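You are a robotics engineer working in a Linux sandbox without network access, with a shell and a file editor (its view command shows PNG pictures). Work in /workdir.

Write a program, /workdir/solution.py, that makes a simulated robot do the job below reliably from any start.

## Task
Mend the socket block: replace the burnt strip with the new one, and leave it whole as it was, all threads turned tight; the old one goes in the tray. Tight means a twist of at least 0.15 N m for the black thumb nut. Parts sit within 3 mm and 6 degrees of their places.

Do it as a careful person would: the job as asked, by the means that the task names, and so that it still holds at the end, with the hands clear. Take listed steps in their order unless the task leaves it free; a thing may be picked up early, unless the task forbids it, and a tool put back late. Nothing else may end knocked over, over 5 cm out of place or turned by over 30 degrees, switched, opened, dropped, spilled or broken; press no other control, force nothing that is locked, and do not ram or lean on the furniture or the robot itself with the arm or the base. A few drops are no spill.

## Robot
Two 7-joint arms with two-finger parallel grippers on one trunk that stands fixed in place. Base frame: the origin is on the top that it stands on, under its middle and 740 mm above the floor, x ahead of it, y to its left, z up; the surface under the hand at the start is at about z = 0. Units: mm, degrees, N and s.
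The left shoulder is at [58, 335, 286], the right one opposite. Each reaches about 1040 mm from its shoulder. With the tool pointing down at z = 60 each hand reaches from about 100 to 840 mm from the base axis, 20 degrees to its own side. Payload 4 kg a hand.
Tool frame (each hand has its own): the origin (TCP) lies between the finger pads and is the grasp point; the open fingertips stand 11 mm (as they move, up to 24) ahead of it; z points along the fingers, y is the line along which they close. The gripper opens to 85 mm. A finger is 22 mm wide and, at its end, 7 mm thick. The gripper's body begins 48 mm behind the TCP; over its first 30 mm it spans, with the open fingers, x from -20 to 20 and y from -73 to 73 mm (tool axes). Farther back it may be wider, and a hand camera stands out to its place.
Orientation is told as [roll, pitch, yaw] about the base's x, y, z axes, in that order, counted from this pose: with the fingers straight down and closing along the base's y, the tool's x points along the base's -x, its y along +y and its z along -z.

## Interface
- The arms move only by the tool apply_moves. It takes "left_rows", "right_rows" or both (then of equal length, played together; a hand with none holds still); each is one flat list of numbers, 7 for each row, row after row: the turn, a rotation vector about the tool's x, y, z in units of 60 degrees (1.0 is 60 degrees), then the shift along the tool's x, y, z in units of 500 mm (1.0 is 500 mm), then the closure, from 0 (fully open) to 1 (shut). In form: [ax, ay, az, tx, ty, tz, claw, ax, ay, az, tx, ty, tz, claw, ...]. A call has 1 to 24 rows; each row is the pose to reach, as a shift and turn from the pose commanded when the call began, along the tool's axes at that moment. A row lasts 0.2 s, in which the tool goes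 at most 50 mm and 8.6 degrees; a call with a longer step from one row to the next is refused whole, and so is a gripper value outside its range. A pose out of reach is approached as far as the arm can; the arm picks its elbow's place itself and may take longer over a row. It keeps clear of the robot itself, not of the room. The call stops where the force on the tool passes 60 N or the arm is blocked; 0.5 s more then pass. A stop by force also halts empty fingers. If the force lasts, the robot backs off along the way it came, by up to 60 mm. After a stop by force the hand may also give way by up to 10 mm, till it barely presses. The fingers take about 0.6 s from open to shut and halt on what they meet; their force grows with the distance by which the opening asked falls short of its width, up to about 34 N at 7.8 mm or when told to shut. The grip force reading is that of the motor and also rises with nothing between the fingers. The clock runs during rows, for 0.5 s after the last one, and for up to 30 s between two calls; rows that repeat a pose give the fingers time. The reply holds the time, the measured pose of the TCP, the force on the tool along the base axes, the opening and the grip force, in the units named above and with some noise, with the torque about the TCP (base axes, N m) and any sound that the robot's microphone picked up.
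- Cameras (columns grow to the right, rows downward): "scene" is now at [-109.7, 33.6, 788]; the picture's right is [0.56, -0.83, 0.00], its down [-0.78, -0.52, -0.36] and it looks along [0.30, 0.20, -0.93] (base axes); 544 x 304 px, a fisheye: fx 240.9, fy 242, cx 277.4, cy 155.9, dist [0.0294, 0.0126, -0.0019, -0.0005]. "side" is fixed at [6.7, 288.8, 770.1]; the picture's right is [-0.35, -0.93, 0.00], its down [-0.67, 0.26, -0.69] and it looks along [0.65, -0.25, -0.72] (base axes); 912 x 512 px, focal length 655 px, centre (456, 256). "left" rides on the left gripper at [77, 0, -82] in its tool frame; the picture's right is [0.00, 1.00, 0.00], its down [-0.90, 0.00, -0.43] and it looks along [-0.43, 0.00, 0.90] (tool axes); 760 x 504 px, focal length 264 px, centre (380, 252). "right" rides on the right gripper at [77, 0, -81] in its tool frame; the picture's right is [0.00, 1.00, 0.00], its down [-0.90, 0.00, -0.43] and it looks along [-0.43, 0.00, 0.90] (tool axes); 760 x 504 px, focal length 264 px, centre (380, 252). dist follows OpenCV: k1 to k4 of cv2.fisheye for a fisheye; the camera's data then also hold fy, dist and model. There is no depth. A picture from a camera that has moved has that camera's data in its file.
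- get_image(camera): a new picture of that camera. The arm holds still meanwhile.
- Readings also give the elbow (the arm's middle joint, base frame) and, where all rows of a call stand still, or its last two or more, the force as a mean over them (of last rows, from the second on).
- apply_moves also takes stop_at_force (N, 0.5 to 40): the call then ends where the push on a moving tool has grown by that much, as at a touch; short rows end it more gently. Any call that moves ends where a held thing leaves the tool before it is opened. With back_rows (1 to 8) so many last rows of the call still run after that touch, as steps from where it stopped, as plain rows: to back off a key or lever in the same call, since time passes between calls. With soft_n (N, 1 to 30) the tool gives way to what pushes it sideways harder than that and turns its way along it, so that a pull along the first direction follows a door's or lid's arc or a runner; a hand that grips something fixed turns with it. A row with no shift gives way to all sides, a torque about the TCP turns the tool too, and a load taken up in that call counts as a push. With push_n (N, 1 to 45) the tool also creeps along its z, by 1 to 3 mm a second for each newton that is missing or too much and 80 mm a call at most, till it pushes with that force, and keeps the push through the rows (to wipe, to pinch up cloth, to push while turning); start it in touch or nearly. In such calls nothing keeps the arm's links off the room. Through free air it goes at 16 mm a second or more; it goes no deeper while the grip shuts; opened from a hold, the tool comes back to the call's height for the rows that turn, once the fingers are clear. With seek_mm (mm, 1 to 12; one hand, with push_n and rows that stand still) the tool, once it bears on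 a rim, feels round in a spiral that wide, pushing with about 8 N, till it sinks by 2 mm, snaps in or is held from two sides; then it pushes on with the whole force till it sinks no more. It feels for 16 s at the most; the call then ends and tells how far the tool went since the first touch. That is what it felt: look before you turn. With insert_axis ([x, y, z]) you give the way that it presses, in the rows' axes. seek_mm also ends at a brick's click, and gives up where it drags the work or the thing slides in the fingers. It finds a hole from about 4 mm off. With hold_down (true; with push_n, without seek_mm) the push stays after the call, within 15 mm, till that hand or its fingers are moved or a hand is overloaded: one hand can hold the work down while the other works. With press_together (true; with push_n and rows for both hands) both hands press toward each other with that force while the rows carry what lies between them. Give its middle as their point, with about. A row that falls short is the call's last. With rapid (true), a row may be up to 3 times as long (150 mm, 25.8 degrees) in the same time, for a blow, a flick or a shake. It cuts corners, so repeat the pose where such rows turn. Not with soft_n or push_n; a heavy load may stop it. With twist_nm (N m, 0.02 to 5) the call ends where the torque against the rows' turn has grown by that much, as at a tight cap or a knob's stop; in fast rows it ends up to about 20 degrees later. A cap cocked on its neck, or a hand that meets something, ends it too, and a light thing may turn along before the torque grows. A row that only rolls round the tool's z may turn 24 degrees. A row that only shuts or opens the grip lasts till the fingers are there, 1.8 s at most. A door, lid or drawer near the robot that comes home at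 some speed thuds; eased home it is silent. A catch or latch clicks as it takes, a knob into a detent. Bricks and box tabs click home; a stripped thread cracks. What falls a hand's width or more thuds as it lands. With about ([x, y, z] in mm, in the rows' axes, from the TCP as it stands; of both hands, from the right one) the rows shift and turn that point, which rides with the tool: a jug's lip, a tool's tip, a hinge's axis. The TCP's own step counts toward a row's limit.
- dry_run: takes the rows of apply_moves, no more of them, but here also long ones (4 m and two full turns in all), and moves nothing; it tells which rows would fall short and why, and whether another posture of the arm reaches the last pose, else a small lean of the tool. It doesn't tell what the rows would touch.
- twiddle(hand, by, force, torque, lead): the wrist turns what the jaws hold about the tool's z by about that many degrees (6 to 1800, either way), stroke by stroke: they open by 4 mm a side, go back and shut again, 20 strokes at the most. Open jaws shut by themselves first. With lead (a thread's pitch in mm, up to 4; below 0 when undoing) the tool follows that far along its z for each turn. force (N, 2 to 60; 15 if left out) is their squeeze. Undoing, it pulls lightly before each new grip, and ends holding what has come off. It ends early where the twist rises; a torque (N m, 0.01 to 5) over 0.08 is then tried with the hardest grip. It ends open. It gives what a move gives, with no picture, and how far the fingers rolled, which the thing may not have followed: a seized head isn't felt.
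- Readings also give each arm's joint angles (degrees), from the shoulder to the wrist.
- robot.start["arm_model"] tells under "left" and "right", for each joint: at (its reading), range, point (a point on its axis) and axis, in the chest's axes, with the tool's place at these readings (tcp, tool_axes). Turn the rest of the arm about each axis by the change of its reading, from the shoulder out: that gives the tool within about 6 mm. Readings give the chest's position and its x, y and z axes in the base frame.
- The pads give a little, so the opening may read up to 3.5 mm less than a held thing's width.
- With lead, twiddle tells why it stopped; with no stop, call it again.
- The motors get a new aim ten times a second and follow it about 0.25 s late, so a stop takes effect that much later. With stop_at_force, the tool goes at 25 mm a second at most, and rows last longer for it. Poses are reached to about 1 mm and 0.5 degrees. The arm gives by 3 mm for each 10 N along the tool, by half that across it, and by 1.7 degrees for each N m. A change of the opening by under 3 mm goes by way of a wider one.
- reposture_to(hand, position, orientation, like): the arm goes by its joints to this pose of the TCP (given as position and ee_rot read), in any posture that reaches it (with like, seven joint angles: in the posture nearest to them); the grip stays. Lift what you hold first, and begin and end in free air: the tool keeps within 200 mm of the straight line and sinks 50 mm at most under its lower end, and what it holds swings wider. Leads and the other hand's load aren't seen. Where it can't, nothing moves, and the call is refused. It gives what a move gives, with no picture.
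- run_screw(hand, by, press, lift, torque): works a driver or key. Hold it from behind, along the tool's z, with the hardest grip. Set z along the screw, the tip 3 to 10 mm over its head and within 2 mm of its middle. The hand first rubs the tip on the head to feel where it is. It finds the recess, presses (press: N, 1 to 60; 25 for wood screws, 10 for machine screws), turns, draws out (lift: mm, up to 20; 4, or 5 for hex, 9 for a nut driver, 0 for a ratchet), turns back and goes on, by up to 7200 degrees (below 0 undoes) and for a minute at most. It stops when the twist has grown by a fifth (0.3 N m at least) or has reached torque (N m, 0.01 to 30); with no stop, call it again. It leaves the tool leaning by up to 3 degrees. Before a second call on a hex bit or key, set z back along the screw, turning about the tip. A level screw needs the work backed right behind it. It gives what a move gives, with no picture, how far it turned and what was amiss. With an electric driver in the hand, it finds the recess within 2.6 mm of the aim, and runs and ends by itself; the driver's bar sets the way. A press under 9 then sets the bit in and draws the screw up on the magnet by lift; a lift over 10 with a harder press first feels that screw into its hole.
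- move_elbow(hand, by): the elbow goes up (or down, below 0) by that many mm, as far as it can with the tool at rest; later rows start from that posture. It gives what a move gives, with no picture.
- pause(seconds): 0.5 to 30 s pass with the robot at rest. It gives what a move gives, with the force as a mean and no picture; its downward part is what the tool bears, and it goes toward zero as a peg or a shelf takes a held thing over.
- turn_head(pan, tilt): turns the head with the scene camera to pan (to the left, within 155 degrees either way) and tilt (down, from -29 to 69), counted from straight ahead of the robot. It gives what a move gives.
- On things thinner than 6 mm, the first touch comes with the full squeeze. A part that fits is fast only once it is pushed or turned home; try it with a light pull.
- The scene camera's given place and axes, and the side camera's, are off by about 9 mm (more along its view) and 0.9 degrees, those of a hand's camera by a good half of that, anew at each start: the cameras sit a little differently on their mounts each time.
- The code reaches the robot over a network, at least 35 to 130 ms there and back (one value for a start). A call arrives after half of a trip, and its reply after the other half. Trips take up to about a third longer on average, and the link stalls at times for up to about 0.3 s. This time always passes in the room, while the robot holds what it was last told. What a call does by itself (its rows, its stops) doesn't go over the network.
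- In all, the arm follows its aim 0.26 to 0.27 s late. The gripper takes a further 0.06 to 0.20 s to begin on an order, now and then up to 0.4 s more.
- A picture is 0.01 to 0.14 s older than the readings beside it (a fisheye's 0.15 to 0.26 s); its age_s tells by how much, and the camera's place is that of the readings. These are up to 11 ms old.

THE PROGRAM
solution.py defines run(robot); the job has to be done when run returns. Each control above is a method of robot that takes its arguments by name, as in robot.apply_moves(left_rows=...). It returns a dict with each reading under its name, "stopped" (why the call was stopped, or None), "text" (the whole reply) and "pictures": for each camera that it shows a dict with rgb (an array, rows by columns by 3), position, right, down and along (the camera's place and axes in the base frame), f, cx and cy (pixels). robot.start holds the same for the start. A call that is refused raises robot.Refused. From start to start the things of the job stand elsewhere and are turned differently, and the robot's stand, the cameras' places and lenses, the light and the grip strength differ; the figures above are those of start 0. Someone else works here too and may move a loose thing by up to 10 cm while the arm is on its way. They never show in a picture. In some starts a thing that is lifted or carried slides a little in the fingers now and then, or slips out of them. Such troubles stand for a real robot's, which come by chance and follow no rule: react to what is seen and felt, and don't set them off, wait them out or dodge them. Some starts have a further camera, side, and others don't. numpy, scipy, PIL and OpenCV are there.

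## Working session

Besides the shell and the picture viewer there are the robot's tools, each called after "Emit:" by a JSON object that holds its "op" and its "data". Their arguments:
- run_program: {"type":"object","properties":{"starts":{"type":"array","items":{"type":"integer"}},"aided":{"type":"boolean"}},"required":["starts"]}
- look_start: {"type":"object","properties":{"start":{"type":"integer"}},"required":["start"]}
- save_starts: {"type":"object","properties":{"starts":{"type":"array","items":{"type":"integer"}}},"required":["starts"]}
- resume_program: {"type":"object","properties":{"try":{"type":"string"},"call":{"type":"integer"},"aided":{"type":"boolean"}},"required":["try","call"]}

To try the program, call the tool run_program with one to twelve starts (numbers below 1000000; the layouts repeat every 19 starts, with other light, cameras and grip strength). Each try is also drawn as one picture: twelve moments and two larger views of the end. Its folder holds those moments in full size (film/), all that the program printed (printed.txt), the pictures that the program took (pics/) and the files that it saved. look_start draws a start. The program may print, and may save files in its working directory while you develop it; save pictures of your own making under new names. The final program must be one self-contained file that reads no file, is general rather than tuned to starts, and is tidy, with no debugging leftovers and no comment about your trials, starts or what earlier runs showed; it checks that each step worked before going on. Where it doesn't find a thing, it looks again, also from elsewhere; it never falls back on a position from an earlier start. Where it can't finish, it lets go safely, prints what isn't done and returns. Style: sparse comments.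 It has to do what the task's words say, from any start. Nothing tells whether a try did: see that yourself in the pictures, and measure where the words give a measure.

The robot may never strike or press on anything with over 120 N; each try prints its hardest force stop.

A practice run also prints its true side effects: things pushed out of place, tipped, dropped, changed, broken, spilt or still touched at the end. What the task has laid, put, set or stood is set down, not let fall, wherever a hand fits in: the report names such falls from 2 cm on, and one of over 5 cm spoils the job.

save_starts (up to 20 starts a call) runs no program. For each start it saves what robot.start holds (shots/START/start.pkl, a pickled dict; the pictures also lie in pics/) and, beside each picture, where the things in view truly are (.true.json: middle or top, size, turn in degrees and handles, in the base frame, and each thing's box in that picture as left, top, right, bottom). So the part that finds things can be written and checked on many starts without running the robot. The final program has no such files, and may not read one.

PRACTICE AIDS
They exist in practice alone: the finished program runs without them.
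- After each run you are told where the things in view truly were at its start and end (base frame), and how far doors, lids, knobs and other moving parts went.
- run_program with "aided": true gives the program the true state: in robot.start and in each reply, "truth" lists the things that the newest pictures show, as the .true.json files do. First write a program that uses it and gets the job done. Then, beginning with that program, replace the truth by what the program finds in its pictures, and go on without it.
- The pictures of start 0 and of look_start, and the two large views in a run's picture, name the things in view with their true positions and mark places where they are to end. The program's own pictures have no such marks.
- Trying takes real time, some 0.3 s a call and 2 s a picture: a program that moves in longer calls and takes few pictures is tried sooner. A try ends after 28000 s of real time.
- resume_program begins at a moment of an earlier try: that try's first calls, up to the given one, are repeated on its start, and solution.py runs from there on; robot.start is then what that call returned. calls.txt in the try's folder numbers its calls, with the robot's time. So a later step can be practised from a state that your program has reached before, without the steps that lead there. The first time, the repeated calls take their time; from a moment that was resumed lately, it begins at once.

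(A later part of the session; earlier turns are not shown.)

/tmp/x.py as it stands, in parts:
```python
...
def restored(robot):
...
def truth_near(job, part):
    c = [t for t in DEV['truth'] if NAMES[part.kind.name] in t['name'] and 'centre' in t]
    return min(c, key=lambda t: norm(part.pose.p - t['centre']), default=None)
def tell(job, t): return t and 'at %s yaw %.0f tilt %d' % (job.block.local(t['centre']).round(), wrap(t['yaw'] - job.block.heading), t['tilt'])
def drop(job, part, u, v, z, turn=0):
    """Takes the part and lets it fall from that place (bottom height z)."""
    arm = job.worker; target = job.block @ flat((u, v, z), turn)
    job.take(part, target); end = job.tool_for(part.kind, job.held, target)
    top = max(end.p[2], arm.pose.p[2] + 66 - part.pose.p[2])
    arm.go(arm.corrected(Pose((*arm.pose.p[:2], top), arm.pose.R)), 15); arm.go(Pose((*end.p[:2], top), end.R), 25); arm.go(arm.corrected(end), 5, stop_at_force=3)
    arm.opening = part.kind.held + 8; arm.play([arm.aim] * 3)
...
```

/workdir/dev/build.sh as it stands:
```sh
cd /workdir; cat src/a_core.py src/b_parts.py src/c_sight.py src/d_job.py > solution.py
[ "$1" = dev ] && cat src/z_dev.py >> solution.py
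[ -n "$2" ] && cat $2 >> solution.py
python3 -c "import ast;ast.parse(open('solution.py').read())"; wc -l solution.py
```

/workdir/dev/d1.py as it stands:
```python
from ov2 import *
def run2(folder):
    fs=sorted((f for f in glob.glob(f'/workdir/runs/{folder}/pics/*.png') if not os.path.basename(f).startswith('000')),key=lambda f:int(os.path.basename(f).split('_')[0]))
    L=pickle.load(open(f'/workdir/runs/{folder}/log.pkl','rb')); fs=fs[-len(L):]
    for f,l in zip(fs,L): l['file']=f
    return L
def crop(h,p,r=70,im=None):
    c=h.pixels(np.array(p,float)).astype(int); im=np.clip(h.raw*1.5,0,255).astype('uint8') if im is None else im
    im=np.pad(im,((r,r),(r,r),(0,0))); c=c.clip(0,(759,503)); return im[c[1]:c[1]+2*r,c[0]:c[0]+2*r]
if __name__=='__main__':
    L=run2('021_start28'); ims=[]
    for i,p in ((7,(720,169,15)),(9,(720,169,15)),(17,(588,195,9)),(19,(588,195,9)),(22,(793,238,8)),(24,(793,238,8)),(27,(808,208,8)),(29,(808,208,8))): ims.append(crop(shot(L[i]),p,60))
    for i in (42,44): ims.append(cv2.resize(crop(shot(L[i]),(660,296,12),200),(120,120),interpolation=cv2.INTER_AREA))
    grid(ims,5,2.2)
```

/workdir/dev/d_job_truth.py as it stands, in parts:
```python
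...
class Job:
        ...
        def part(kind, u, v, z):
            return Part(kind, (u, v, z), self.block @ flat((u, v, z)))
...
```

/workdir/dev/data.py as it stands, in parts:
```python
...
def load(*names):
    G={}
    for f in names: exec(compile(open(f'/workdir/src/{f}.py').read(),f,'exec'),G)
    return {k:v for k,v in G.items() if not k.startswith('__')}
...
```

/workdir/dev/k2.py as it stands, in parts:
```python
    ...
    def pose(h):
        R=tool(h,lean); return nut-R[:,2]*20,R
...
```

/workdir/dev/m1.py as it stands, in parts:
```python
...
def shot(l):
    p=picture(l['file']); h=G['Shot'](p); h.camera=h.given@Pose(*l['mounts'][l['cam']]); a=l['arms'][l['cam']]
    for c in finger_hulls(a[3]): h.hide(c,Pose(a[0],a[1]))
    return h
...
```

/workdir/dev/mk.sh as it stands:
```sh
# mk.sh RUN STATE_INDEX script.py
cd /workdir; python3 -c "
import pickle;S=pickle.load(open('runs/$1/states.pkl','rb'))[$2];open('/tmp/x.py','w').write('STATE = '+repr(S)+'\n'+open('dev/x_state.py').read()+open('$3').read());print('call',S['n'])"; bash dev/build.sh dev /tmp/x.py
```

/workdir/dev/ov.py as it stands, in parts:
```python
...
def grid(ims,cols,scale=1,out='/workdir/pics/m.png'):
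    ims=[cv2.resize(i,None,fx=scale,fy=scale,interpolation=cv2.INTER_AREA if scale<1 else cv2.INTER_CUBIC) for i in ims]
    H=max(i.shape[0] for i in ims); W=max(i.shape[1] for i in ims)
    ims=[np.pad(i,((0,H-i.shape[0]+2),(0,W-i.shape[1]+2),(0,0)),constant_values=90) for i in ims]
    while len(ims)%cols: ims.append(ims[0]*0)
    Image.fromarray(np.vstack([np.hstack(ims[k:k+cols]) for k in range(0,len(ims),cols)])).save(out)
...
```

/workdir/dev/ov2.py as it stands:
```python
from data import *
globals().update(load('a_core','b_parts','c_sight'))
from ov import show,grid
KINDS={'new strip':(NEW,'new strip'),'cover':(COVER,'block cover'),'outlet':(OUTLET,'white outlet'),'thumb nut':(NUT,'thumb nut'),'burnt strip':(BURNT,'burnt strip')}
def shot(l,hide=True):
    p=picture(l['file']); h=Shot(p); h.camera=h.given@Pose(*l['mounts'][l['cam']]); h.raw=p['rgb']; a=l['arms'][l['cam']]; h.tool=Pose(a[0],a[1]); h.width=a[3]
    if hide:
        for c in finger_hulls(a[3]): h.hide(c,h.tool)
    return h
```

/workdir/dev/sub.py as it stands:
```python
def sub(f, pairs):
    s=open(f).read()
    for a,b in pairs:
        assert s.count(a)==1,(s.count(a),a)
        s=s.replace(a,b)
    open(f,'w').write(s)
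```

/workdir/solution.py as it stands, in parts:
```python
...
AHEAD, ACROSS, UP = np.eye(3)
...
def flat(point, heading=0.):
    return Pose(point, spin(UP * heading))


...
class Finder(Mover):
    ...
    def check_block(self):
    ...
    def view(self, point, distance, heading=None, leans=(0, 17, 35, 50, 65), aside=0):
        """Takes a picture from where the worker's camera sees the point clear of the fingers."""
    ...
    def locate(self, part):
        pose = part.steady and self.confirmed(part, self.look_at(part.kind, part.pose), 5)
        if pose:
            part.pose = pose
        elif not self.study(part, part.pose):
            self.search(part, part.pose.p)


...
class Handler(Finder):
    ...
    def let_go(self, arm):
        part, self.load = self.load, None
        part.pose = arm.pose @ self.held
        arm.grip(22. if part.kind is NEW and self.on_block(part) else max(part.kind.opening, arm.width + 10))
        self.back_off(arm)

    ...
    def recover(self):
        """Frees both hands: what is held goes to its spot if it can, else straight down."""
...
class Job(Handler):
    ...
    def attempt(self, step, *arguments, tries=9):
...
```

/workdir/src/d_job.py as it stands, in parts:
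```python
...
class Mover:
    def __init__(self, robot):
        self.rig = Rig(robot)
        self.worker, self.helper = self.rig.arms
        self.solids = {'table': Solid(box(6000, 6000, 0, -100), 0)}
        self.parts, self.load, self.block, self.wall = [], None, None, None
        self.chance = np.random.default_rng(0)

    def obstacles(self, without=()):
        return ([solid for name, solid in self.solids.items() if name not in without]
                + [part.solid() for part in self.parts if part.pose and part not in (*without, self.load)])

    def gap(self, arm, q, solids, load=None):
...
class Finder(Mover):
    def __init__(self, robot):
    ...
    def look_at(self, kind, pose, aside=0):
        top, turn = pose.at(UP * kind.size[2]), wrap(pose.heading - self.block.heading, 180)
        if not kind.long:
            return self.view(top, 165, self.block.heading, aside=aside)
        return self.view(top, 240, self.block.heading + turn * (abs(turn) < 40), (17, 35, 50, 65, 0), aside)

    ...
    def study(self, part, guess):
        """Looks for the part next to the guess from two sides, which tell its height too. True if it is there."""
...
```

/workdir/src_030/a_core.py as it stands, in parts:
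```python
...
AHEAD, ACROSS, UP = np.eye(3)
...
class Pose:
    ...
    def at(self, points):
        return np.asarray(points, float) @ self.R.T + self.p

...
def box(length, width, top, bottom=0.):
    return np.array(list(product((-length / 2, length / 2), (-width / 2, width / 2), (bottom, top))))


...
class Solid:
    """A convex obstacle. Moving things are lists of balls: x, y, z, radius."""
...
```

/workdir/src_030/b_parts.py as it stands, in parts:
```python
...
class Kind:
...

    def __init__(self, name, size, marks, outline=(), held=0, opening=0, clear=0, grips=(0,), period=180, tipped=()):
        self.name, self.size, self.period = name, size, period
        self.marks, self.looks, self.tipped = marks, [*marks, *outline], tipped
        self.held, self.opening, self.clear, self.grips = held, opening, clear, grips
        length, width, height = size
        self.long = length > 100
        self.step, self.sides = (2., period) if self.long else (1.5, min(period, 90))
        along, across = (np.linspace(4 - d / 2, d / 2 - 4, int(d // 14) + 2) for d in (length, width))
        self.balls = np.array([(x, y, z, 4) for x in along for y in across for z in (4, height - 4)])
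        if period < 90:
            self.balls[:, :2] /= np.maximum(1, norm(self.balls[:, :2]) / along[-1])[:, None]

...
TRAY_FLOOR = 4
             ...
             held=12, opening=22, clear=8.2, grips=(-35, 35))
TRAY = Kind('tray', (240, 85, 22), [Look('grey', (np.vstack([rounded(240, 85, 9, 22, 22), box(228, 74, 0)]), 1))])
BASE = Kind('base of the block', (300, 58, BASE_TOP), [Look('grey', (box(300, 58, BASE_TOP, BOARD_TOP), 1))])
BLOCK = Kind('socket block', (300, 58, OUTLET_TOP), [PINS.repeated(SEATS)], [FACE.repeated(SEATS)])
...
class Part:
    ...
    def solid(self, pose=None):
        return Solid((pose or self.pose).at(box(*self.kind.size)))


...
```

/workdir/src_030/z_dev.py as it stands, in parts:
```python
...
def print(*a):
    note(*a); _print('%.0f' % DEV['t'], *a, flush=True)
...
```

Emit:
{"op": "run_program", "data": {"starts": [133,134,135,136,137,138,139,140,141,142,143,144], "aided": false}}

```text
start 133: the program ran to its end; ended at 1316 s after 839 calls; force stops 0; side effects: none; picture: runs/030_start133/film.png
truly, at the start (base frame, mm): new strip middle [973.0, -22.0, 18.0], turned 95.0 degrees; orange block cover middle [655.0, 70.0, 30.0], turned 180.0 degrees; white outlet middle [725.0, 70.0, 43.0], turned 180.0 degrees; white outlet middle [655.0, 70.0, 43.0], turned 180.0 degrees; white outlet middle [585.0, 70.0, 43.0], turned 180.0 degrees; black thumb nut middle [786.0, 70.0, 49.0], turned -180.0 degrees; black thumb nut middle [524.0, 70.0, 49.0], turned -180.0 degrees; tray top [372.0, -68.0, 14.0], turned 0.0 degrees; tray middle [372.0, -68.0, 21.0], turned -180.0 degrees; grey socket block base middle [630.0, 92.0, 32.0], turned 180.0 degrees; socket block leaflet middle [739.0, -283.0,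 133.0], turned -171.0 degrees; plywood repair board middle [655.0, 10.0, 8.0], turned -180.0 degrees
truly, at the end (base frame, mm): new strip middle [657.0, 83.0, 26.0], turned 180.0 degrees; orange block cover middle [657.0, 69.0, 30.0], turned 180.0 degrees; white outlet middle [727.0, 69.0, 43.0], turned -180.0 degrees; white outlet middle [657.0, 69.0, 43.0], turned 180.0 degrees; white outlet middle [587.0, 69.0, 43.0], turned 179.0 degrees; black thumb nut middle [788.0, 68.0, 49.0], turned -150.0 degrees; black thumb nut middle [526.0, 70.0, 49.0], turned -135.0 degrees; burnt strip middle [375.0, -69.0, 22.0], turned 180.0 degrees; tray top [373.0, -69.0, 14.0], turned 0.0 degrees
Setback: the outlet is no longer where it was.
The socket block is mended and the burnt strip is in the tray.

start 134: the program ran to its end; ended at 1248 s after 786 calls; force stops 0; side effects: none; picture: runs/030_start134/film.png
truly, at the start (base frame, mm): new strip middle [874.0, -70.0, 18.0], turned 141.0 degrees; orange block cover middle [655.0, 70.0, 30.0], turned 180.0 degrees; white outlet middle [725.0, 70.0, 43.0], turned 180.0 degrees; white outlet middle [655.0, 70.0, 43.0], turned 180.0 degrees; white outlet middle [585.0, 70.0, 43.0], turned 180.0 degrees; black thumb nut middle [786.0, 70.0, 49.0], turned -180.0 degrees; black thumb nut middle [524.0, 70.0, 49.0], turned -180.0 degrees; tray top [372.0, -68.0, 14.0], turned 0.0 degrees; tray middle [372.0, -68.0, 21.0], turned -180.0 degrees; grey socket block base middle [630.0, 92.0, 32.0], turned 180.0 degrees; socket block leaflet middle [661.0, -265.0, 133.0], turned 177.0 degrees; plywood repair board middle [655.0, 10.0, 8.0], turned -180.0 degrees
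truly, at the end (base frame, mm): new strip middle [655.0, 84.0, 26.0], turned 180.0 degrees; orange block cover middle [655.0, 70.0, 30.0], turned 179.0 degrees; white outlet middle [726.0, 69.0, 43.0], turned 180.0 degrees; white outlet middle [656.0, 70.0, 43.0], turned 180.0 degrees; white outlet middle [586.0, 70.0, 43.0], turned 180.0 degrees; black thumb nut middle [787.0, 69.0, 49.0], turned -154.0 degrees; black thumb nut middle [525.0, 70.0, 49.0], turned -131.0 degrees; burnt strip middle [373.0, -68.0, 22.0], turned 180.0 degrees; tray top [373.0, -68.0, 14.0], turned 0.0 degrees
The socket block is mended and the burnt strip is in the tray.

start 135: the program ran to its end; ended at 1068 s after 724 calls; force stops 0; side effects: none; picture: runs/030_start135/film.png
truly, at the start (base frame, mm): new strip middle [663.0, 572.0, 18.0], turned 67.0 degrees; orange block cover middle [449.0, 477.0, 30.0], turned -135.0 degrees; white outlet middle [499.0, 527.0, 43.0], turned -135.0 degrees; white outlet middle [449.0, 477.0, 43.0], turned -135.0 degrees; white outlet middle [400.0, 428.0, 43.0], turned -135.0 degrees; black thumb nut middle [542.0, 570.0, 49.0], turned -135.0 degrees; black thumb nut middle [356.0, 385.0, 49.0], turned -135.0 degrees; tray top [347.0, 180.0, 14.0], turned 45.0 degrees; grey socket block base middle [416.0, 475.0, 32.0], turned -135.0 degrees; tray middle [347.0, 180.0, 21.0], turned -135.0 degrees; plywood repair board middle [492.0, 435.0, 8.0], turned -135.0 degrees
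truly, at the end (base frame, mm): new strip middle [438.0, 487.0, 26.0], turned 44.0 degrees; orange block cover middle [449.0, 477.0, 30.0], turned -135.0 degrees; white outlet middle [498.0, 527.0, 43.0], turned -136.0 degrees; white outlet middle [449.0, 477.0, 43.0], turned -135.0 degrees; white outlet middle [399.0, 428.0, 43.0], turned -135.0 degrees; black thumb nut middle [542.0, 570.0, 49.0], turned -76.0 degrees; black thumb nut middle [356.0, 385.0, 49.0], turned -81.0 degrees; burnt strip middle [346.0, 179.0, 22.0], turned -135.0 degrees; tray top [346.0, 180.0, 14.0], turned 45.0 degrees
The socket block is mended and the burnt strip is in the tray.

start 136: the program ran to its end; ended at 1119 s after 740 calls; force stops 0; side effects: none; picture: runs/030_start136/film.png
truly, at the start (base frame, mm): new strip middle [865.0, -142.0, 16.0], turned 119.0 degrees; orange block cover middle [555.0, 70.0, 30.0], turned 180.0 degrees; white outlet middle [625.0, 70.0, 43.0], turned 180.0 degrees; white outlet middle [555.0, 70.0, 43.0], turned 180.0 degrees; white outlet middle [485.0, 70.0, 43.0], turned 180.0 degrees; black thumb nut middle [686.0, 70.0, 49.0], turned -180.0 degrees; black thumb nut middle [424.0, 70.0, 49.0], turned -180.0 degrees; tray top [272.0, -68.0, 14.0], turned 0.0 degrees; socket block leaflet middle [541.0, -270.0, 133.0], turned -173.0 degrees; plywood repair board middle [555.0, 10.0, 8.0], turned -180.0 degrees; tray middle [272.0, -68.0, 21.0], turned -180.0 degrees; grey socket block base middle [530.0, 92.0, 32.0], turned 180.0 degrees
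truly, at the end (base frame, mm): new strip middle [556.0, 83.0, 26.0], turned 180.0 degrees; orange block cover middle [556.0, 68.0, 30.0], turned 180.0 degrees; white outlet middle [625.0, 69.0, 43.0], turned 180.0 degrees; white outlet middle [555.0, 69.0, 43.0], turned 180.0 degrees; white outlet middle [485.0, 69.0, 43.0], turned 180.0 degrees; black thumb nut middle [686.0, 68.0, 49.0], turned -139.0 degrees; black thumb nut middle [424.0, 70.0, 49.0], turned -114.0 degrees; burnt strip middle [273.0, -70.0, 22.0], turned 180.0 degrees; tray top [273.0, -69.0, 14.0], turned 0.0 degrees; socket block leaflet middle [541.0, -270.0, 133.0], turned -173.0 degrees
The socket block is mended and the burnt strip is in the tray.

start 137: the program ran to its end; ended at 1339 s after 829 calls; force stops 0; side effects: none; picture: runs/030_start137/film.png
truly, at the start (base frame, mm): new strip middle [872.0, 43.0, 18.0], turned -78.0 degrees; orange block cover middle [655.0, 70.0, 30.0], turned 180.0 degrees; white outlet middle [725.0, 70.0, 43.0], turned 180.0 degrees; white outlet middle [655.0, 70.0, 43.0], turned 180.0 degrees; white outlet middle [585.0, 70.0, 43.0], turned 180.0 degrees; black thumb nut middle [786.0, 70.0, 49.0], turned -180.0 degrees; black thumb nut middle [524.0, 70.0, 49.0], turned -180.0 degrees; tray top [372.0, -68.0, 14.0], turned 0.0 degrees; socket block leaflet middle [567.0, -285.0, 133.0], turned -175.0 degrees; tray middle [372.0, -68.0, 21.0], turned -180.0 degrees; grey socket block base middle [630.0, 92.0, 32.0], turned 180.0 degrees; plywood repair board middle [655.0, 10.0, 8.0], turned -180.0 degrees
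truly, at the end (base frame, mm): new strip middle [656.0, 82.0, 26.0], turned 0.0 degrees; orange block cover middle [656.0, 68.0, 30.0], turned 180.0 degrees; white outlet middle [725.0, 68.0, 43.0], turned 180.0 degrees; white outlet middle [655.0, 69.0, 43.0], turned -180.0 degrees; white outlet middle [585.0, 69.0, 43.0], turned 180.0 degrees; black thumb nut middle [786.0, 68.0, 49.0], turned -152.0 degrees; black thumb nut middle [524.0, 69.0, 49.0], turned -135.0 degrees; burnt strip middle [373.0, -70.0, 22.0], turned 180.0 degrees; tray top [372.0, -69.0, 14.0], turned 0.0 degrees; socket block leaflet middle [567.0, -285.0, 133.0], turned -175.0 degrees
Setback: the new strip is no longer where it was.
The socket block is mended and the burnt strip is in the tray.

start 138: the program ran to its end; ended at 1296 s after 821 calls; force stops 0; side effects: none; picture: runs/030_start138/film.png
truly, at the start (base frame, mm): new strip middle [828.0, -73.0, 18.0], turned 180.0 degrees; orange block cover middle [655.0, 70.0, 30.0], turned 180.0 degrees; white outlet middle [725.0, 70.0, 43.0], turned 180.0 degrees; white outlet middle [655.0, 70.0, 43.0], turned 180.0 degrees; white outlet middle [585.0, 70.0, 43.0], turned 180.0 degrees; black thumb nut middle [786.0, 70.0, 49.0], turned -180.0 degrees; black thumb nut middle [524.0, 70.0, 49.0], turned -180.0 degrees; tray top [372.0, -68.0, 14.0], turned 0.0 degrees; socket block leaflet middle [573.0, -285.0, 133.0], turned -171.0 degrees; tray middle [372.0, -68.0, 21.0], turned -180.0 degrees; plywood repair board middle [655.0, 10.0, 8.0], turned -180.0 degrees; grey socket block base middle [630.0, 92.0, 32.0], turned 180.0 degrees
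truly, at the end (base frame, mm): new strip middle [653.0, 83.0, 26.0], turned 179.0 degrees; orange block cover middle [654.0, 69.0, 30.0], turned 180.0 degrees; white outlet middle [723.0, 69.0, 43.0], turned 180.0 degrees; white outlet middle [653.0, 69.0, 43.0], turned 180.0 degrees; white outlet middle [583.0, 69.0, 43.0], turned 180.0 degrees; black thumb nut middle [784.0, 69.0, 49.0], turned -153.0 degrees; black thumb nut middle [522.0, 70.0, 49.0], turned -147.0 degrees; burnt strip middle [370.0, -68.0, 22.0], turned 180.0 degrees; tray top [371.0, -69.0, 14.0], turned 0.0 degrees; socket block leaflet middle [573.0, -285.0, 133.0], turned -171.0 degrees
The socket block is mended and the burnt strip is in the tray.

start 139: the program ran to its end; ended at 1199 s after 786 calls; force stops 0; side effects: none; picture: runs/030_start139/film.png
truly, at the start (base frame, mm): new strip middle [926.0, 37.0, 18.0], turned -59.0 degrees; orange block cover middle [655.0, 70.0, 30.0], turned 180.0 degrees; white outlet middle [725.0, 70.0, 43.0], turned 180.0 degrees; white outlet middle [655.0, 70.0, 43.0], turned 180.0 degrees; white outlet middle [585.0, 70.0, 43.0], turned 180.0 degrees; black thumb nut middle [786.0, 70.0, 49.0], turned -180.0 degrees; black thumb nut middle [524.0, 70.0, 49.0], turned -180.0 degrees; tray top [564.0, -48.0, 14.0], turned 165.0 degrees; socket block leaflet middle [557.0, -284.0, 133.0], turned -171.0 degrees; tray middle [564.0, -48.0, 21.0], turned -15.0 degrees; grey socket block base middle [630.0, 92.0, 32.0], turned 180.0 degrees
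truly, at the end (base frame, mm): new strip middle [656.0, 83.0, 26.0], turned 0.0 degrees; orange block cover middle [655.0, 69.0, 30.0], turned 180.0 degrees; white outlet middle [726.0, 69.0, 43.0], turned 180.0 degrees; white outlet middle [656.0, 70.0, 43.0], turned 180.0 degrees; white outlet middle [586.0, 70.0, 43.0], turned 180.0 degrees; black thumb nut middle [787.0, 69.0, 49.0], turned -169.0 degrees; black thumb nut middle [525.0, 70.0, 49.0], turned -130.0 degrees; burnt strip middle [564.0, -49.0, 22.0], turned 165.0 degrees; tray top [565.0, -49.0, 14.0], turned 165.0 degrees; socket block leaflet middle [557.0, -284.0, 133.0], turned -171.0 degrees
The socket block is mended and the burnt strip is in the tray.

start 140: the program ran to its end; ended at 1159 s after 772 calls; force stops 0; side effects: none; picture: runs/030_start140/film.png
truly, at the start (base frame, mm): new strip middle [807.0, 24.0, 18.0], turned -123.0 degrees; orange block cover middle [555.0, 70.0, 30.0], turned 180.0 degrees; white outlet middle [625.0, 70.0, 43.0], turned 180.0 degrees; white outlet middle [555.0, 70.0, 43.0], turned 180.0 degrees; white outlet middle [485.0, 70.0, 43.0], turned 180.0 degrees; black thumb nut middle [686.0, 70.0, 49.0], turned -180.0 degrees; black thumb nut middle [424.0, 70.0, 49.0], turned -180.0 degrees; tray top [272.0, -68.0, 14.0], turned 0.0 degrees; socket block leaflet middle [564.0, -287.0, 133.0], turned -178.0 degrees; tray middle [272.0, -68.0, 21.0], turned -180.0 degrees; plywood repair board middle [555.0, 10.0, 8.0], turned -180.0 degrees; grey socket block base middle [530.0, 92.0, 32.0], turned 180.0 degrees
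truly, at the end (base frame, mm): new strip middle [555.0, 83.0, 26.0], turned 180.0 degrees; orange block cover middle [556.0, 69.0, 30.0], turned 179.0 degrees; white outlet middle [626.0, 69.0, 43.0], turned 180.0 degrees; white outlet middle [556.0, 69.0, 43.0], turned 180.0 degrees; white outlet middle [486.0, 70.0, 43.0], turned 179.0 degrees; black thumb nut middle [687.0, 68.0, 49.0], turned -136.0 degrees; black thumb nut middle [425.0, 70.0, 49.0], turned -111.0 degrees; burnt strip middle [275.0, -68.0, 22.0], turned 180.0 degrees; tray top [273.0, -68.0, 14.0], turned 0.0 degrees; socket block leaflet middle [564.0, -287.0, 133.0], turned -178.0 degrees
Setback: the thumb nut is no longer where it was.
The socket block is mended and the burnt strip is in the tray.

start 141: the program ran to its end; ended at 1322 s after 807 calls; force stops 0; side effects: none; picture: runs/030_start141/film.png
truly, at the start (base frame, mm): new strip middle [1007.0, -61.0, 18.0], turned 17.0 degrees; orange block cover middle [655.0, 70.0, 30.0], turned 180.0 degrees; white outlet middle [725.0, 70.0, 43.0], turned 180.0 degrees; white outlet middle [655.0, 70.0, 43.0], turned 180.0 degrees; white outlet middle [585.0, 70.0, 43.0], turned 180.0 degrees; black thumb nut middle [786.0, 70.0, 49.0], turned -180.0 degrees; black thumb nut middle [524.0, 70.0, 49.0], turned -180.0 degrees; tray top [372.0, -68.0, 14.0], turned 0.0 degrees; tray middle [372.0, -68.0, 21.0], turned -180.0 degrees; socket block leaflet middle [671.0, -297.0, 133.0], turned -180.0 degrees; grey socket block base middle [630.0, 92.0, 32.0], turned 180.0 degrees; plywood repair board middle [655.0, 10.0, 8.0], turned -180.0 degrees
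truly, at the end (base frame, mm): new strip middle [655.0, 83.0, 26.0], turned 0.0 degrees; orange block cover middle [655.0, 69.0, 30.0], turned 180.0 degrees; white outlet middle [725.0, 69.0, 43.0], turned 179.0 degrees; white outlet middle [655.0, 69.0, 43.0], turned -180.0 degrees; white outlet middle [585.0, 69.0, 43.0], turned 180.0 degrees; black thumb nut middle [786.0, 69.0, 49.0], turned -147.0 degrees; black thumb nut middle [524.0, 70.0, 49.0], turned -135.0 degrees; burnt strip middle [372.0, -69.0, 22.0], turned -180.0 degrees; tray top [373.0, -69.0, 14.0], turned 0.0 degrees
The socket block is mended and the burnt strip is in the tray.

start 142: the program ran to its end; ended at 1366 s after 858 calls; force stops 0; side effects: none; picture: runs/030_start142/film.png
truly, at the start (base frame, mm): new strip middle [922.0, 30.0, 18.0], turned 63.0 degrees; orange block cover middle [655.0, 70.0, 30.0], turned 180.0 degrees; white outlet middle [725.0, 70.0, 43.0], turned 180.0 degrees; white outlet middle [655.0, 70.0, 43.0], turned 180.0 degrees; white outlet middle [585.0, 70.0, 43.0], turned 180.0 degrees; black thumb nut middle [786.0, 70.0, 49.0], turned -180.0 degrees; black thumb nut middle [524.0, 70.0, 49.0], turned -180.0 degrees; tray top [372.0, -68.0, 14.0], turned 0.0 degrees; tray middle [372.0, -68.0, 21.0], turned -180.0 degrees; grey socket block base middle [630.0, 92.0, 32.0], turned 180.0 degrees; socket block leaflet middle [706.0, -291.0, 133.0], turned 176.0 degrees; plywood repair board middle [655.0, 10.0, 8.0], turned -180.0 degrees
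truly, at the end (base frame, mm): new strip middle [655.0, 85.0, 26.0], turned 0.0 degrees; orange block cover middle [656.0, 70.0, 30.0], turned 180.0 degrees; white outlet middle [725.0, 70.0, 43.0], turned 179.0 degrees; white outlet middle [655.0, 70.0, 43.0], turned 180.0 degrees; white outlet middle [585.0, 70.0, 43.0], turned 179.0 degrees; black thumb nut middle [786.0, 69.0, 49.0], turned -170.0 degrees; black thumb nut middle [524.0, 71.0, 49.0], turned -134.0 degrees; burnt strip middle [373.0, -68.0, 22.0], turned 180.0 degrees; tray top [373.0, -68.0, 14.0], turned 0.0 degrees
Setback: stopped in row 10 (left hand): the held thing left the tool.
The socket block is mended and the burnt strip is in the tray.

start 143: the program ran to its end; ended at 1277 s after 812 calls; force stops 0; side effects: none; picture: runs/030_start143/film.png
truly, at the start (base frame, mm): new strip middle [935.0, 14.0, 18.0], turned -9.0 degrees; orange block cover middle [655.0, 70.0, 30.0], turned 180.0 degrees; white outlet middle [725.0, 70.0, 43.0], turned 180.0 degrees; white outlet middle [655.0, 70.0, 43.0], turned 180.0 degrees; white outlet middle [585.0, 70.0, 43.0], turned 180.0 degrees; black thumb nut middle [786.0, 70.0, 49.0], turned -180.0 degrees; black thumb nut middle [524.0, 70.0, 49.0], turned -180.0 degrees; tray top [372.0, -68.0, 14.0], turned 0.0 degrees; tray middle [372.0, -68.0, 21.0], turned -180.0 degrees; grey socket block base middle [630.0, 92.0, 32.0], turned 180.0 degrees; socket block leaflet middle [729.0, -288.0, 133.0], turned -173.0 degrees; plywood repair board middle [655.0, 10.0, 8.0], turned -180.0 degrees
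truly, at the end (base frame, mm): new strip middle [657.0, 83.0, 26.0], turned 0.0 degrees; orange block cover middle [657.0, 69.0, 30.0], turned 180.0 degrees; white outlet middle [726.0, 69.0, 43.0], turned 180.0 degrees; white outlet middle [656.0, 69.0, 43.0], turned 180.0 degrees; white outlet middle [586.0, 69.0, 43.0], turned 180.0 degrees; black thumb nut middle [787.0, 68.0, 49.0], turned -165.0 degrees; black thumb nut middle [525.0, 70.0, 49.0], turned -134.0 degrees; burnt strip middle [373.0, -69.0, 22.0], turned -180.0 degrees; tray top [373.0, -69.0, 14.0], turned 0.0 degrees
The socket block is mended and the burnt strip is in the tray.

start 144: the program ran to its end; ended at 1112 s after 744 calls; force stops 0; side effects: none; picture: runs/030_start144/film.png
truly, at the start (base frame, mm): new strip middle [562.0, 445.0, 18.0], turned -167.0 degrees; orange block cover middle [414.0, 442.0, 30.0], turned -135.0 degrees; white outlet middle [463.0, 491.0, 43.0], turned -135.0 degrees; white outlet middle [414.0, 442.0, 43.0], turned -135.0 degrees; white outlet middle [364.0, 392.0, 43.0], turned -135.0 degrees; black thumb nut middle [506.0, 534.0, 49.0], turned -135.0 degrees; black thumb nut middle [321.0, 349.0, 49.0], turned -135.0 degrees; tray top [311.0, 144.0, 14.0], turned 45.0 degrees; tray middle [311.0, 144.0, 21.0], turned -135.0 degrees; grey socket block base middle [381.0, 439.0, 32.0], turned -135.0 degrees; plywood repair board middle [456.0, 399.0, 8.0], turned -135.0 degrees; socket block leaflet middle [684.0, 203.0, 133.0], turned -140.0 degrees
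truly, at the end (base frame, mm): new strip middle [404.0, 453.0, 26.0], turned -135.0 degrees; orange block cover middle [415.0, 443.0, 30.0], turned -135.0 degrees; white outlet middle [464.0, 492.0, 43.0], turned -135.0 degrees; white outlet middle [414.0, 443.0, 43.0], turned -135.0 degrees; white outlet middle [365.0, 393.0, 43.0], turned -135.0 degrees; black thumb nut middle [507.0, 535.0, 49.0], turned 129.0 degrees; black thumb nut middle [321.0, 351.0, 49.0], turned 156.0 degrees; burnt strip middle [312.0, 146.0, 22.0], turned -135.0 degrees; tray top [312.0, 145.0, 14.0], turned 45.0 degrees
The socket block is mended and the burnt strip is in the tray.
```

View /workdir/runs/030_start142/film.png

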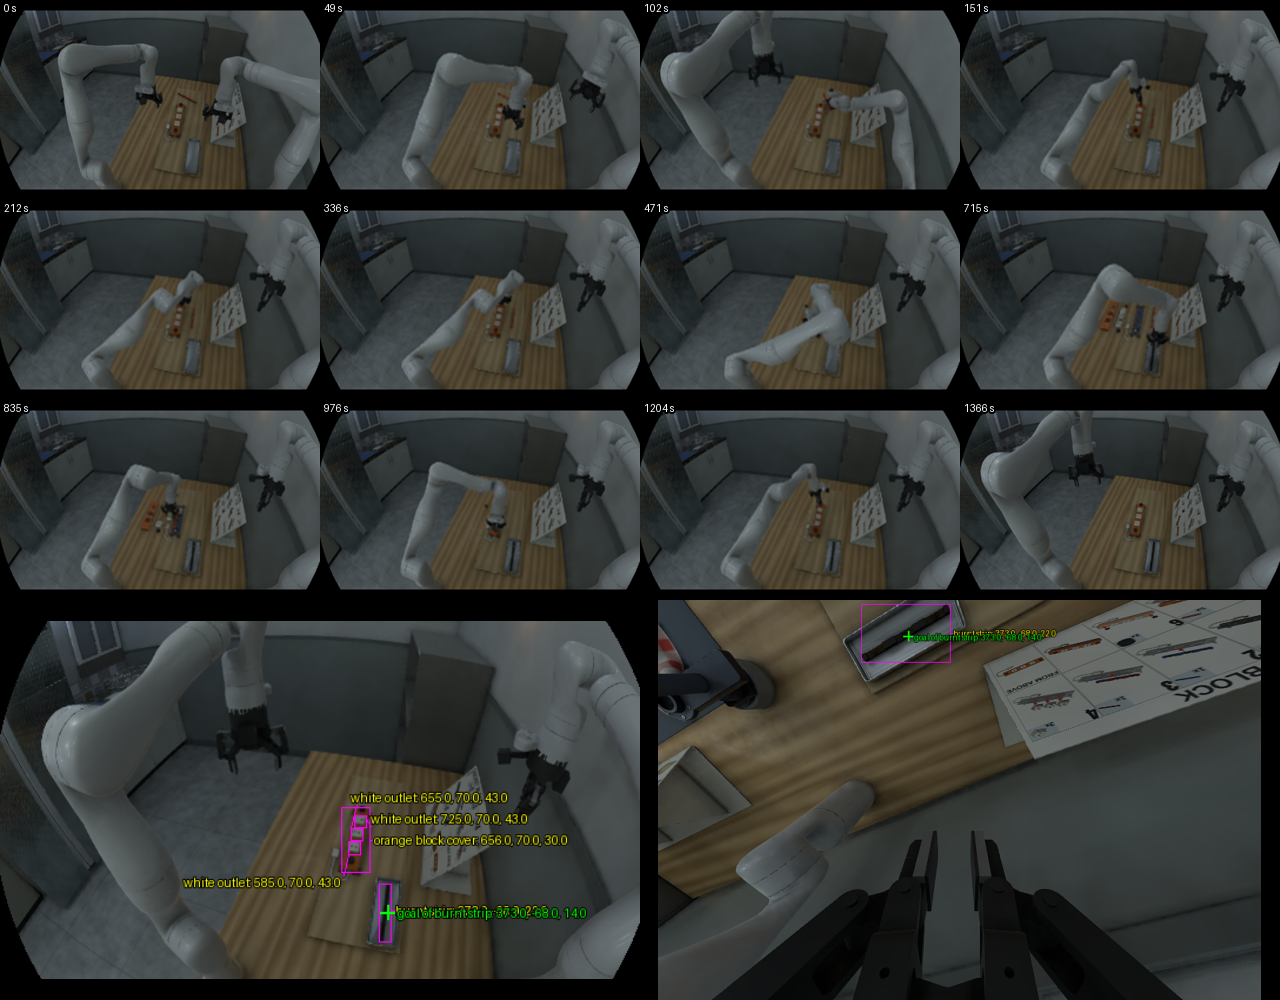

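```bash
cd /workdir; ls runs/030_start142 runs/030_start142/film; tail -3 runs/030_start142/calls.txt
```

```text
runs/030_start142:
calls.txt
film
film.png
pics
printed.txt
solution.py

runs/030_start142/film:
00_0s.png
01_49s.png
02_102s.png
03_151s.png
04_212s.png
05_336s.png
06_471s.png
07_715s.png
08_835s.png
09_976s.png
10_1204s.png
11_1366s.png
856 1360.7 s pause
857 1360.8 s get_image
858 1365.7 s apply_moves
```

```bash
cd /workdir; cp solution.py /workdir/src_030/solution_clean.py; python3 - <<'E'
import pickle
S=pickle.load(open('/workdir/runs/028_start100/states.pkl','rb')); print([(i,s['n']) for i,s in enumerate(S)])
E
grep -h "====\|Setback" runs/028_start100/trace.txt | cut -c1-80 | tr '\n' ';'; echo; grep -h -A3 "Setback.*\(slipped\|left the tool\)" runs/0{19,20,27,28}*/trace.txt | grep -c Setback; for f in runs/0{14,16,18,19,20,27,28}*/trace.txt; do grep "^##" $f | grep -A6 "Setback.*\(slipped\|left the tool\)" | grep -m1 "study.*True" | sed "s|^|$(echo $f | cut -d/ -f2) |" | cut -c1-150; done
cat > dev/x_strip.py <<'E'
def run(robot):
    job = restored(robot); part = job.new
    for v, z, turn in DROPS:
        try:
            job.check_block(); job.locate(part); drop(job, part, 0, v, z, turn); job.let_go(job.worker); part.pose = flat(part.pose.p * (1, 1, 0) + UP * 10, part.pose.heading)
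        except Setback as e:
            print('cannot drop', e); job.recover(); continue
        job.recover(); job.view(part.pose.p, 240, job.block.heading)
        print('DROPPED', v, z, tell(job, truth_near(job, part)), 'pic', len(DEV['log']) - 1)
        try: job.attempt(job.fit, part, 5, 5, tries=4)
        except Stuck: print('   STUCK', tell(job, truth_near(job, part))); return
        print('   fitted', tell(job, truth_near(job, part)))
DROPS = [(-70, 46, 0), (-33, 46, 0), (-20, 46, 0), (0, 46, 0), (-27, 46, 3), (14, 46, 0), (-10, 46, 0)]
E
bash dev/mk.sh 028_start100 10 dev/x_strip.py
```

```text
[(0, 0), (1, 24), (2, 39), (3, 61), (4, 165), (5, 231), (6, 261), (7, 294), (8, 315), (9, 348), (10, 416), (11, 461), (12, 501), (13, 537), (14, 573), (15, 616), (16, 616), (17, 710), (18, 839), (19, 839)]
## 0 ==== find_block  cpu 1;## 39 ==== wrapped  cpu 10;## 71 ==== wrapped  cpu 24;## 93 Setback: the new strip is no longer where it was.;## 108 ==== remove thumb nut cpu 35;## 333 ==== remove thumb nut cpu 36;## 464 ==== remove cover cpu 37;## 495 ==== remove_outlet outlet cpu 38;## 535 ==== remove_outlet outlet cpu 39;## 556 ==== remove_outlet outlet cpu 39;## 594 ==== discard_strip  cpu 40;## 615 Setback: the burnt strip slipped out of the fingers.;## 667 ==== fit new strip cpu 44;## 716 ==== fit outlet cpu 49;## 757 ==== fit outlet cpu 50;## 792 ==== fit outlet cpu 51;## 826 ==== fit cover cpu 52;## 874 ==== press_outlets  cpu 54;## 874 ==== fit_nut thumb nut cpu 54;## 1036 ==== fit_nut thumb nut cpu 55;## 1276 ==== press_outlets  cpu 57;## 1276 ==== <lambda>  cpu 57;
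7
016_start61 ## 108   study new strip True [235.  -43.9  10. ] 122.80 tilt 0.0 err [ 1.3 -0.4 -2.4] yaw -0.2 truetilt 0
016_start63 ## 764   study outlet True [ -3.5 135.7   0. ] -1.20 tilt 0.0 err [-0.7  0.9  0.5] yaw -0.1 truetilt 0
019_start26 ## 114   study new strip True [183.2 -42.5  10. ] 19.30 tilt 0.0 err [ 0.9 -0.8  0.1] yaw 0.4 truetilt 0
019_start36 ## 534   study outlet True [ 2.2 57.1 10. ] -4.30 tilt 0.0 err [-0.9  0.3 -0.3] yaw -0.3 truetilt 0
027_start78 ## 531   study new strip True [ 103.8 -107.3    3.6] 17.20 tilt 8.8 err [-66.3 -19.6  -6.7] yaw -0.8 truetilt 0
028_start100 ## 631   study burnt strip True [-2.  15.2 18. ] -1.00 tilt 0.0 err [ 0.2  1.2 -2.6] yaw 0.0 truetilt 1
028_start109 ## 723   study outlet True [-68.1  36.   30.2] -176.90 tilt 10.6 err [-0.8  0.9  1. ] yaw 0.0 truetilt 12
028_start116 ## 328   study thumb nut True [-125.5   72.9    0. ] 174.10 tilt 0.0 err [ -3.1   3.3 -13.5] yaw -0.6 truetilt 41
028_start125 ## 562   study new strip True [ 14.7 -85.8  10. ] -3.80 tilt 0.0 err [-0.3 -0.7 -0.8] yaw 0.2 truetilt 0
call 416
1995 solution.pygrep: runs/018*/trace.txt: No such file or directory
```

Emit:
{"op": "resume_program", "data": {"try": "028_start100", "call": 416, "aided": true}}

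```text
start 100: the program ran to its end; ended at 849 s after 129 calls; force stops 0; side effects: none; picture: runs/031_start100/film.png
truly, at the start (base frame, mm): new strip middle [828.0, -73.0, 18.0], turned 180.0 degrees; orange block cover middle [655.0, 70.0, 30.0], turned 180.0 degrees; white outlet middle [725.0, 70.0, 43.0], turned 180.0 degrees; white outlet middle [655.0, 70.0, 43.0], turned 180.0 degrees; white outlet middle [585.0, 70.0, 43.0], turned 180.0 degrees; black thumb nut middle [786.0, 70.0, 49.0], turned -180.0 degrees; black thumb nut middle [524.0, 70.0, 49.0], turned -180.0 degrees; tray top [372.0, -68.0, 14.0], turned 0.0 degrees; tray middle [372.0, -68.0, 21.0], turned -180.0 degrees; socket block leaflet middle [573.0, -285.0, 133.0], turned -171.0 degrees; plywood repair board middle [655.0, 10.0, 8.0], turned -180.0 degrees; grey socket block base middle [630.0, 92.0, 32.0], turned 180.0 degrees
truly, at the end (base frame, mm): blue contact strip middle [656.0, 55.0, 26.0], turned 180.0 degrees; new strip middle [657.0, 22.0, 16.0], turned -180.0 degrees; orange block cover middle [655.0, 290.0, 12.0], turned -180.0 degrees; white outlet middle [725.0, 198.0, 9.0], turned -179.0 degrees; white outlet middle [656.0, 199.0, 9.0], turned -180.0 degrees; white outlet middle [585.0, 198.0, 9.0], turned -180.0 degrees; black thumb nut middle [785.0, 190.0, 8.0], turned -126.0 degrees; black thumb nut middle [526.0, 199.0, 8.0], turned -82.0 degrees; burnt strip middle [373.0, -70.0, 22.0], turned -180.0 degrees; tray top [373.0, -68.0, 14.0], turned 0.0 degrees; socket block leaflet middle [573.0, -285.0, 133.0], turned -171.0 degrees
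698 DROPPED -70 46 at [ -2. -71.  18.] yaw -180 tilt 0 pic 3
743    fitted at [-0. 14. 26.] yaw -180 tilt 0
772 DROPPED -33 46 at [ -0. -48.  16.] yaw -180 tilt 90 pic 14
790 Setback: neither hand can get at the new strip.
807 Setback: neither hand can get at the new strip.
825 Setback: neither hand can get at the new strip.
843 Setback: neither hand can get at the new strip.
849    STUCK at [ -0. -48.  16.] yaw -180 tilt 90
```

```bash
cd /workdir/dev; grep "^##" ../runs/031_start100/trace.txt | tail -8 | cut -c1-170; cat > /tmp/a.py <<'E'
import sys; sys.path.insert(0,'/workdir/dev')
from d1 import *
L=run2('031_start100'); ims=[]
for i in (3,14,16,17): ims.append(crop(shot(L[i]),(657,22 if i>5 else 0,16),150)); print(i,L[i]['tag'],shot(L[i]).camera.p)
grid(ims,4,1.25)
E
python3 /tmp/a.py
```

```text
## 807 Setback: neither hand can get at the new strip.
## 818   block [657.2  70.3  -0.1] -0.06
## 820   located new strip [ -0.2 -48.9   5.4] 0.30 tilt 0.6 err [-0.2 -0.6 -3.2] yaw 0.2 truetilt 90
## 825 Setback: neither hand can get at the new strip.
## 836   block [657.1  70.3  -0.1] -0.04
## 838   located new strip [  0.1 -49.3   5.4] 0.40 tilt 0.6 err [ 0.1 -1.  -3.2] yaw 0.3 truetilt 90
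## 843 Setback: neither hand can get at the new strip.
## 849    STUCK at [ -0. -48.  16.] yaw -180 tilt 90
3 view [747.92   0.49 227.22]
14 view [750.53  36.83 226.6 ]
16 view look_at study locate fit [681.78  36.91 259.27]
17 view look_at study locate fit [681.28 -36.62 253.86]
```

View /workdir/pics/m.png

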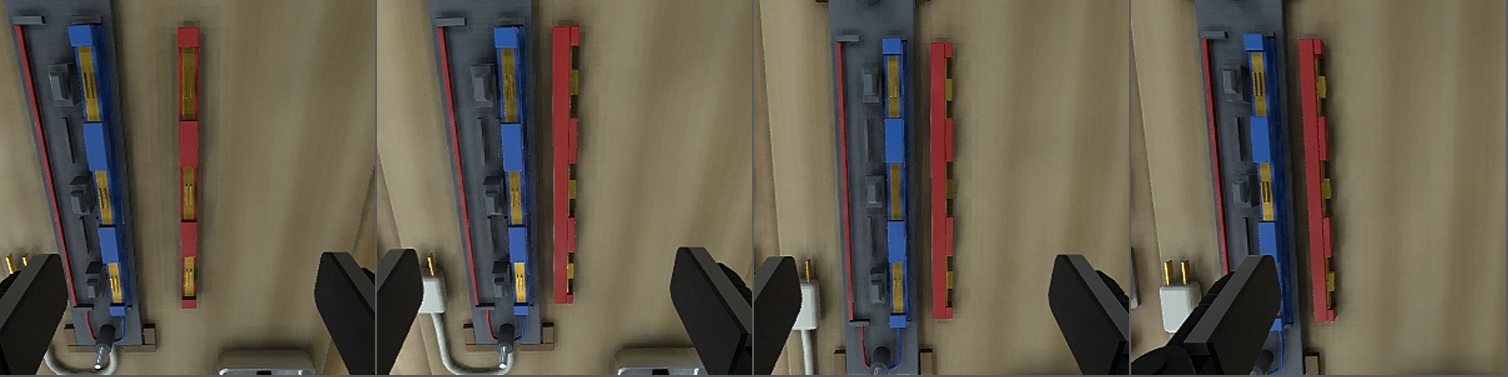

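```bash
cd /workdir; cat > dev/x_b.py <<'E'
def run(robot):
    job = restored(robot)
    for part, v, z in ((job.burnt, -33, 46), (job.cover, 36, 63)):
        job.check_block(); job.locate(part); drop(job, part, 0, v, z); job.let_go(job.worker); part.pose = flat(part.pose.p * (1, 1, 0) + UP * 10, part.pose.heading)
        job.recover(); job.view(part.pose.p, 240, job.block.heading); t = truth_near(job, part)
        print('DROPPED', v, z, tell(job, t), 'pic', len(DEV['log']) - 1)
        part.pose = flat((*t['centre'][:2], 10), part.pose.heading); print(job.study(part, part.pose), part.pose.p, part.pose.tilt, len(DEV['log']) - 1)
        job.look_at(part.kind, part.pose); job.look_at(part.kind, part.pose, 60)
E
bash dev/mk.sh 028_start100 10 dev/x_b.py
```

```text
call 416
1990 solution.py
```

Emit:
{"op": "resume_program", "data": {"try": "028_start100", "call": 416, "aided": true}}

```text
start 100: the program crashed; ended at 677 s after 11 calls; force stops 0; side effects: none; picture: runs/032_start100/film.png
truly, at the start (base frame, mm): new strip middle [828.0, -73.0, 18.0], turned 180.0 degrees; orange block cover middle [655.0, 70.0, 30.0], turned 180.0 degrees; white outlet middle [725.0, 70.0, 43.0], turned 180.0 degrees; white outlet middle [655.0, 70.0, 43.0], turned 180.0 degrees; white outlet middle [585.0, 70.0, 43.0], turned 180.0 degrees; black thumb nut middle [786.0, 70.0, 49.0], turned -180.0 degrees; black thumb nut middle [524.0, 70.0, 49.0], turned -180.0 degrees; tray top [372.0, -68.0, 14.0], turned 0.0 degrees; tray middle [372.0, -68.0, 21.0], turned -180.0 degrees; socket block leaflet middle [573.0, -285.0, 133.0], turned -171.0 degrees; plywood repair board middle [655.0, 10.0, 8.0], turned -180.0 degrees; grey socket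 block base middle [630.0, 92.0, 32.0], turned 180.0 degrees
truly, at the end (base frame, mm): blue contact strip middle [656.0, 55.0, 26.0], turned -180.0 degrees; new strip middle [748.0, -42.0, 18.0], turned -179.0 degrees; orange block cover middle [655.0, 290.0, 12.0], turned -180.0 degrees; white outlet middle [725.0, 198.0, 9.0], turned -179.0 degrees; white outlet middle [656.0, 199.0, 9.0], turned -180.0 degrees; white outlet middle [585.0, 198.0, 9.0], turned -180.0 degrees; black thumb nut middle [785.0, 190.0, 8.0], turned -126.0 degrees; black thumb nut middle [526.0, 199.0, 8.0], turned -82.0 degrees; burnt strip middle [373.0, -70.0, 22.0], turned -180.0 degrees; tray top [373.0, -68.0, 14.0], turned 0.0 degrees; tray middle [373.0, -68.0, 21.0], turned -180.0 degrees; socket block leaflet middle [573.0, -285.0, 133.0], turned -171.0 degrees; plywood repair board middle [656.0, 10.0, 8.0], turned -180.0 degrees; grey socket block base middle [632.0, 91.0, 32.0], turned 180.0 degrees
Traceback (most recent call last):
  File "solution.py", line 1986, in run
    job.check_block(); job.locate(part); drop(job, part, 0, v, z); job.let_go(job.worker); part.pose = flat(part.pose.p * (1, 1, 0) + UP * 10, part.pose.heading)
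                                         ~~~~^^^^^^^^^^^^^^^^^^^^
  File "solution.py", line 1979, in drop
    job.take(part, target); end = job.tool_for(part.kind, job.held, target)
    ~~~~~~~~^^^^^^^^^^^^^^
  File "solution.py", line 1243, in take
    self.rescue(part)
    ~~~~~~~~~~~^^^^^^
  File "solution.py", line 1303, in rescue
    grip, above, opening, end = self.plan_rescue(part)
                                ~~~~~~~~~~~~~~~~^^^^^^
  File "solution.py", line 1876, in wrapped
    r = inner(self, *a, **k); after(self, r, *a, **k); return r
  File "solution.py", line 1294, in plan_rescue
    raise Setback(f'the hand can not get at the {kind.name}')
<run_path>.Setback: the hand can not get at the burnt strip
```

```bash
cd /workdir; cat > /tmp/e.py <<'E'
import sys; sys.path.insert(0,'/workdir/dev')
from sub import sub
sub('/workdir/src/b_parts.py',[
("""    def __init__(self, name, size, marks, outline=(), held=0, opening=0, clear=0, grips=(0,), period=180, tipped=()):
        self.name, self.size, self.period = name, size, period
""","""    def __init__(self, name, size, marks, outline=(), held=0, opening=0, clear=0, grips=(0,), period=180, tipped=(),
                 walls=()):
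        self.name, self.size, self.period, self.walls = name, size, period, walls or [box(*size)]
"""),
("""box(228, 74, 0)]), 1))])
""","""box(228, 74, 0)]), 1))],
            walls=[box(240, 85, TRAY_FLOOR - 2), *[box(240, 8, 22) + ACROSS * v for v in (-38.5, 38.5)],
                   *[box(8, 85, 22) + AHEAD * u for u in (-116, 116)]])
"""),
])
sub('/workdir/src/d_job.py',[
("""        return ([solid for name, solid in self.solids.items() if name not in without]
                + [part.solid() for part in self.parts if part.pose and part not in (*without, self.load)])
""","""        parts = [part for part in self.parts if part.pose and part not in (*without, self.load)]
        return ([solid for name, solid in self.solids.items() if name not in without]
                + [Solid(part.pose.at(wall)) for part in parts for wall in part.kind.walls])
""")])
E
python3 /tmp/e.py; bash dev/mk.sh 028_start100 10 dev/x_b.py
```

```text
call 416
1994 solution.py
```

Emit:
{"op": "resume_program", "data": {"try": "028_start100", "call": 416, "aided": true}}

```text
start 100: the program ran to its end; ended at 746 s after 78 calls; force stops 0; side effects: none; picture: runs/033_start100/film.png
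truly, at the start (base frame, mm): new strip middle [828.0, -73.0, 18.0], turned 180.0 degrees; orange block cover middle [655.0, 70.0, 30.0], turned 180.0 degrees; white outlet middle [725.0, 70.0, 43.0], turned 180.0 degrees; white outlet middle [655.0, 70.0, 43.0], turned 180.0 degrees; white outlet middle [585.0, 70.0, 43.0], turned 180.0 degrees; black thumb nut middle [786.0, 70.0, 49.0], turned -180.0 degrees; black thumb nut middle [524.0, 70.0, 49.0], turned -180.0 degrees; tray top [372.0, -68.0, 14.0], turned 0.0 degrees; tray middle [372.0, -68.0, 21.0], turned -180.0 degrees; socket block leaflet middle [573.0, -285.0, 133.0], turned -171.0 degrees; plywood repair board middle [655.0, 10.0, 8.0], turned -180.0 degrees; grey socket block base middle [630.0, 92.0, 32.0], turned 180.0 degrees
truly, at the end (base frame, mm): blue contact strip middle [656.0, 55.0, 26.0], turned -180.0 degrees; new strip middle [748.0, -42.0, 18.0], turned -179.0 degrees; orange block cover middle [656.0, 109.0, 36.0], turned -179.0 degrees; white outlet middle [725.0, 198.0, 9.0], turned -179.0 degrees; white outlet middle [656.0, 199.0, 9.0], turned -180.0 degrees; white outlet middle [585.0, 198.0, 9.0], turned -180.0 degrees; black thumb nut middle [785.0, 190.0, 8.0], turned -126.0 degrees; black thumb nut middle [526.0, 199.0, 8.0], turned -82.0 degrees; burnt strip middle [656.0, 21.0, 16.0], turned 180.0 degrees; tray top [373.0, -68.0, 14.0], turned 0.0 degrees; grey socket block base middle [632.0, 91.0, 32.0], turned 180.0 degrees; plywood repair board middle [656.0, 10.0, 8.0], turned -180.0 degrees; tray middle [373.0, -68.0, 21.0], turned -180.0 degrees; socket block leaflet middle [573.0, -285.0, 133.0], turned -171.0 degrees
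698 DROPPED -33 46 at [ -1. -49.  16.] yaw -180 tilt 90 pic 3
703 True [656.9  15.2   6.9] 0.1876579104126875 5
736 DROPPED 36 63 at [-1. 39. 36.] yaw -179 tilt 2 pic 11
741 True [656.9 109.4  24.3] 0.04041964875666168 13
```

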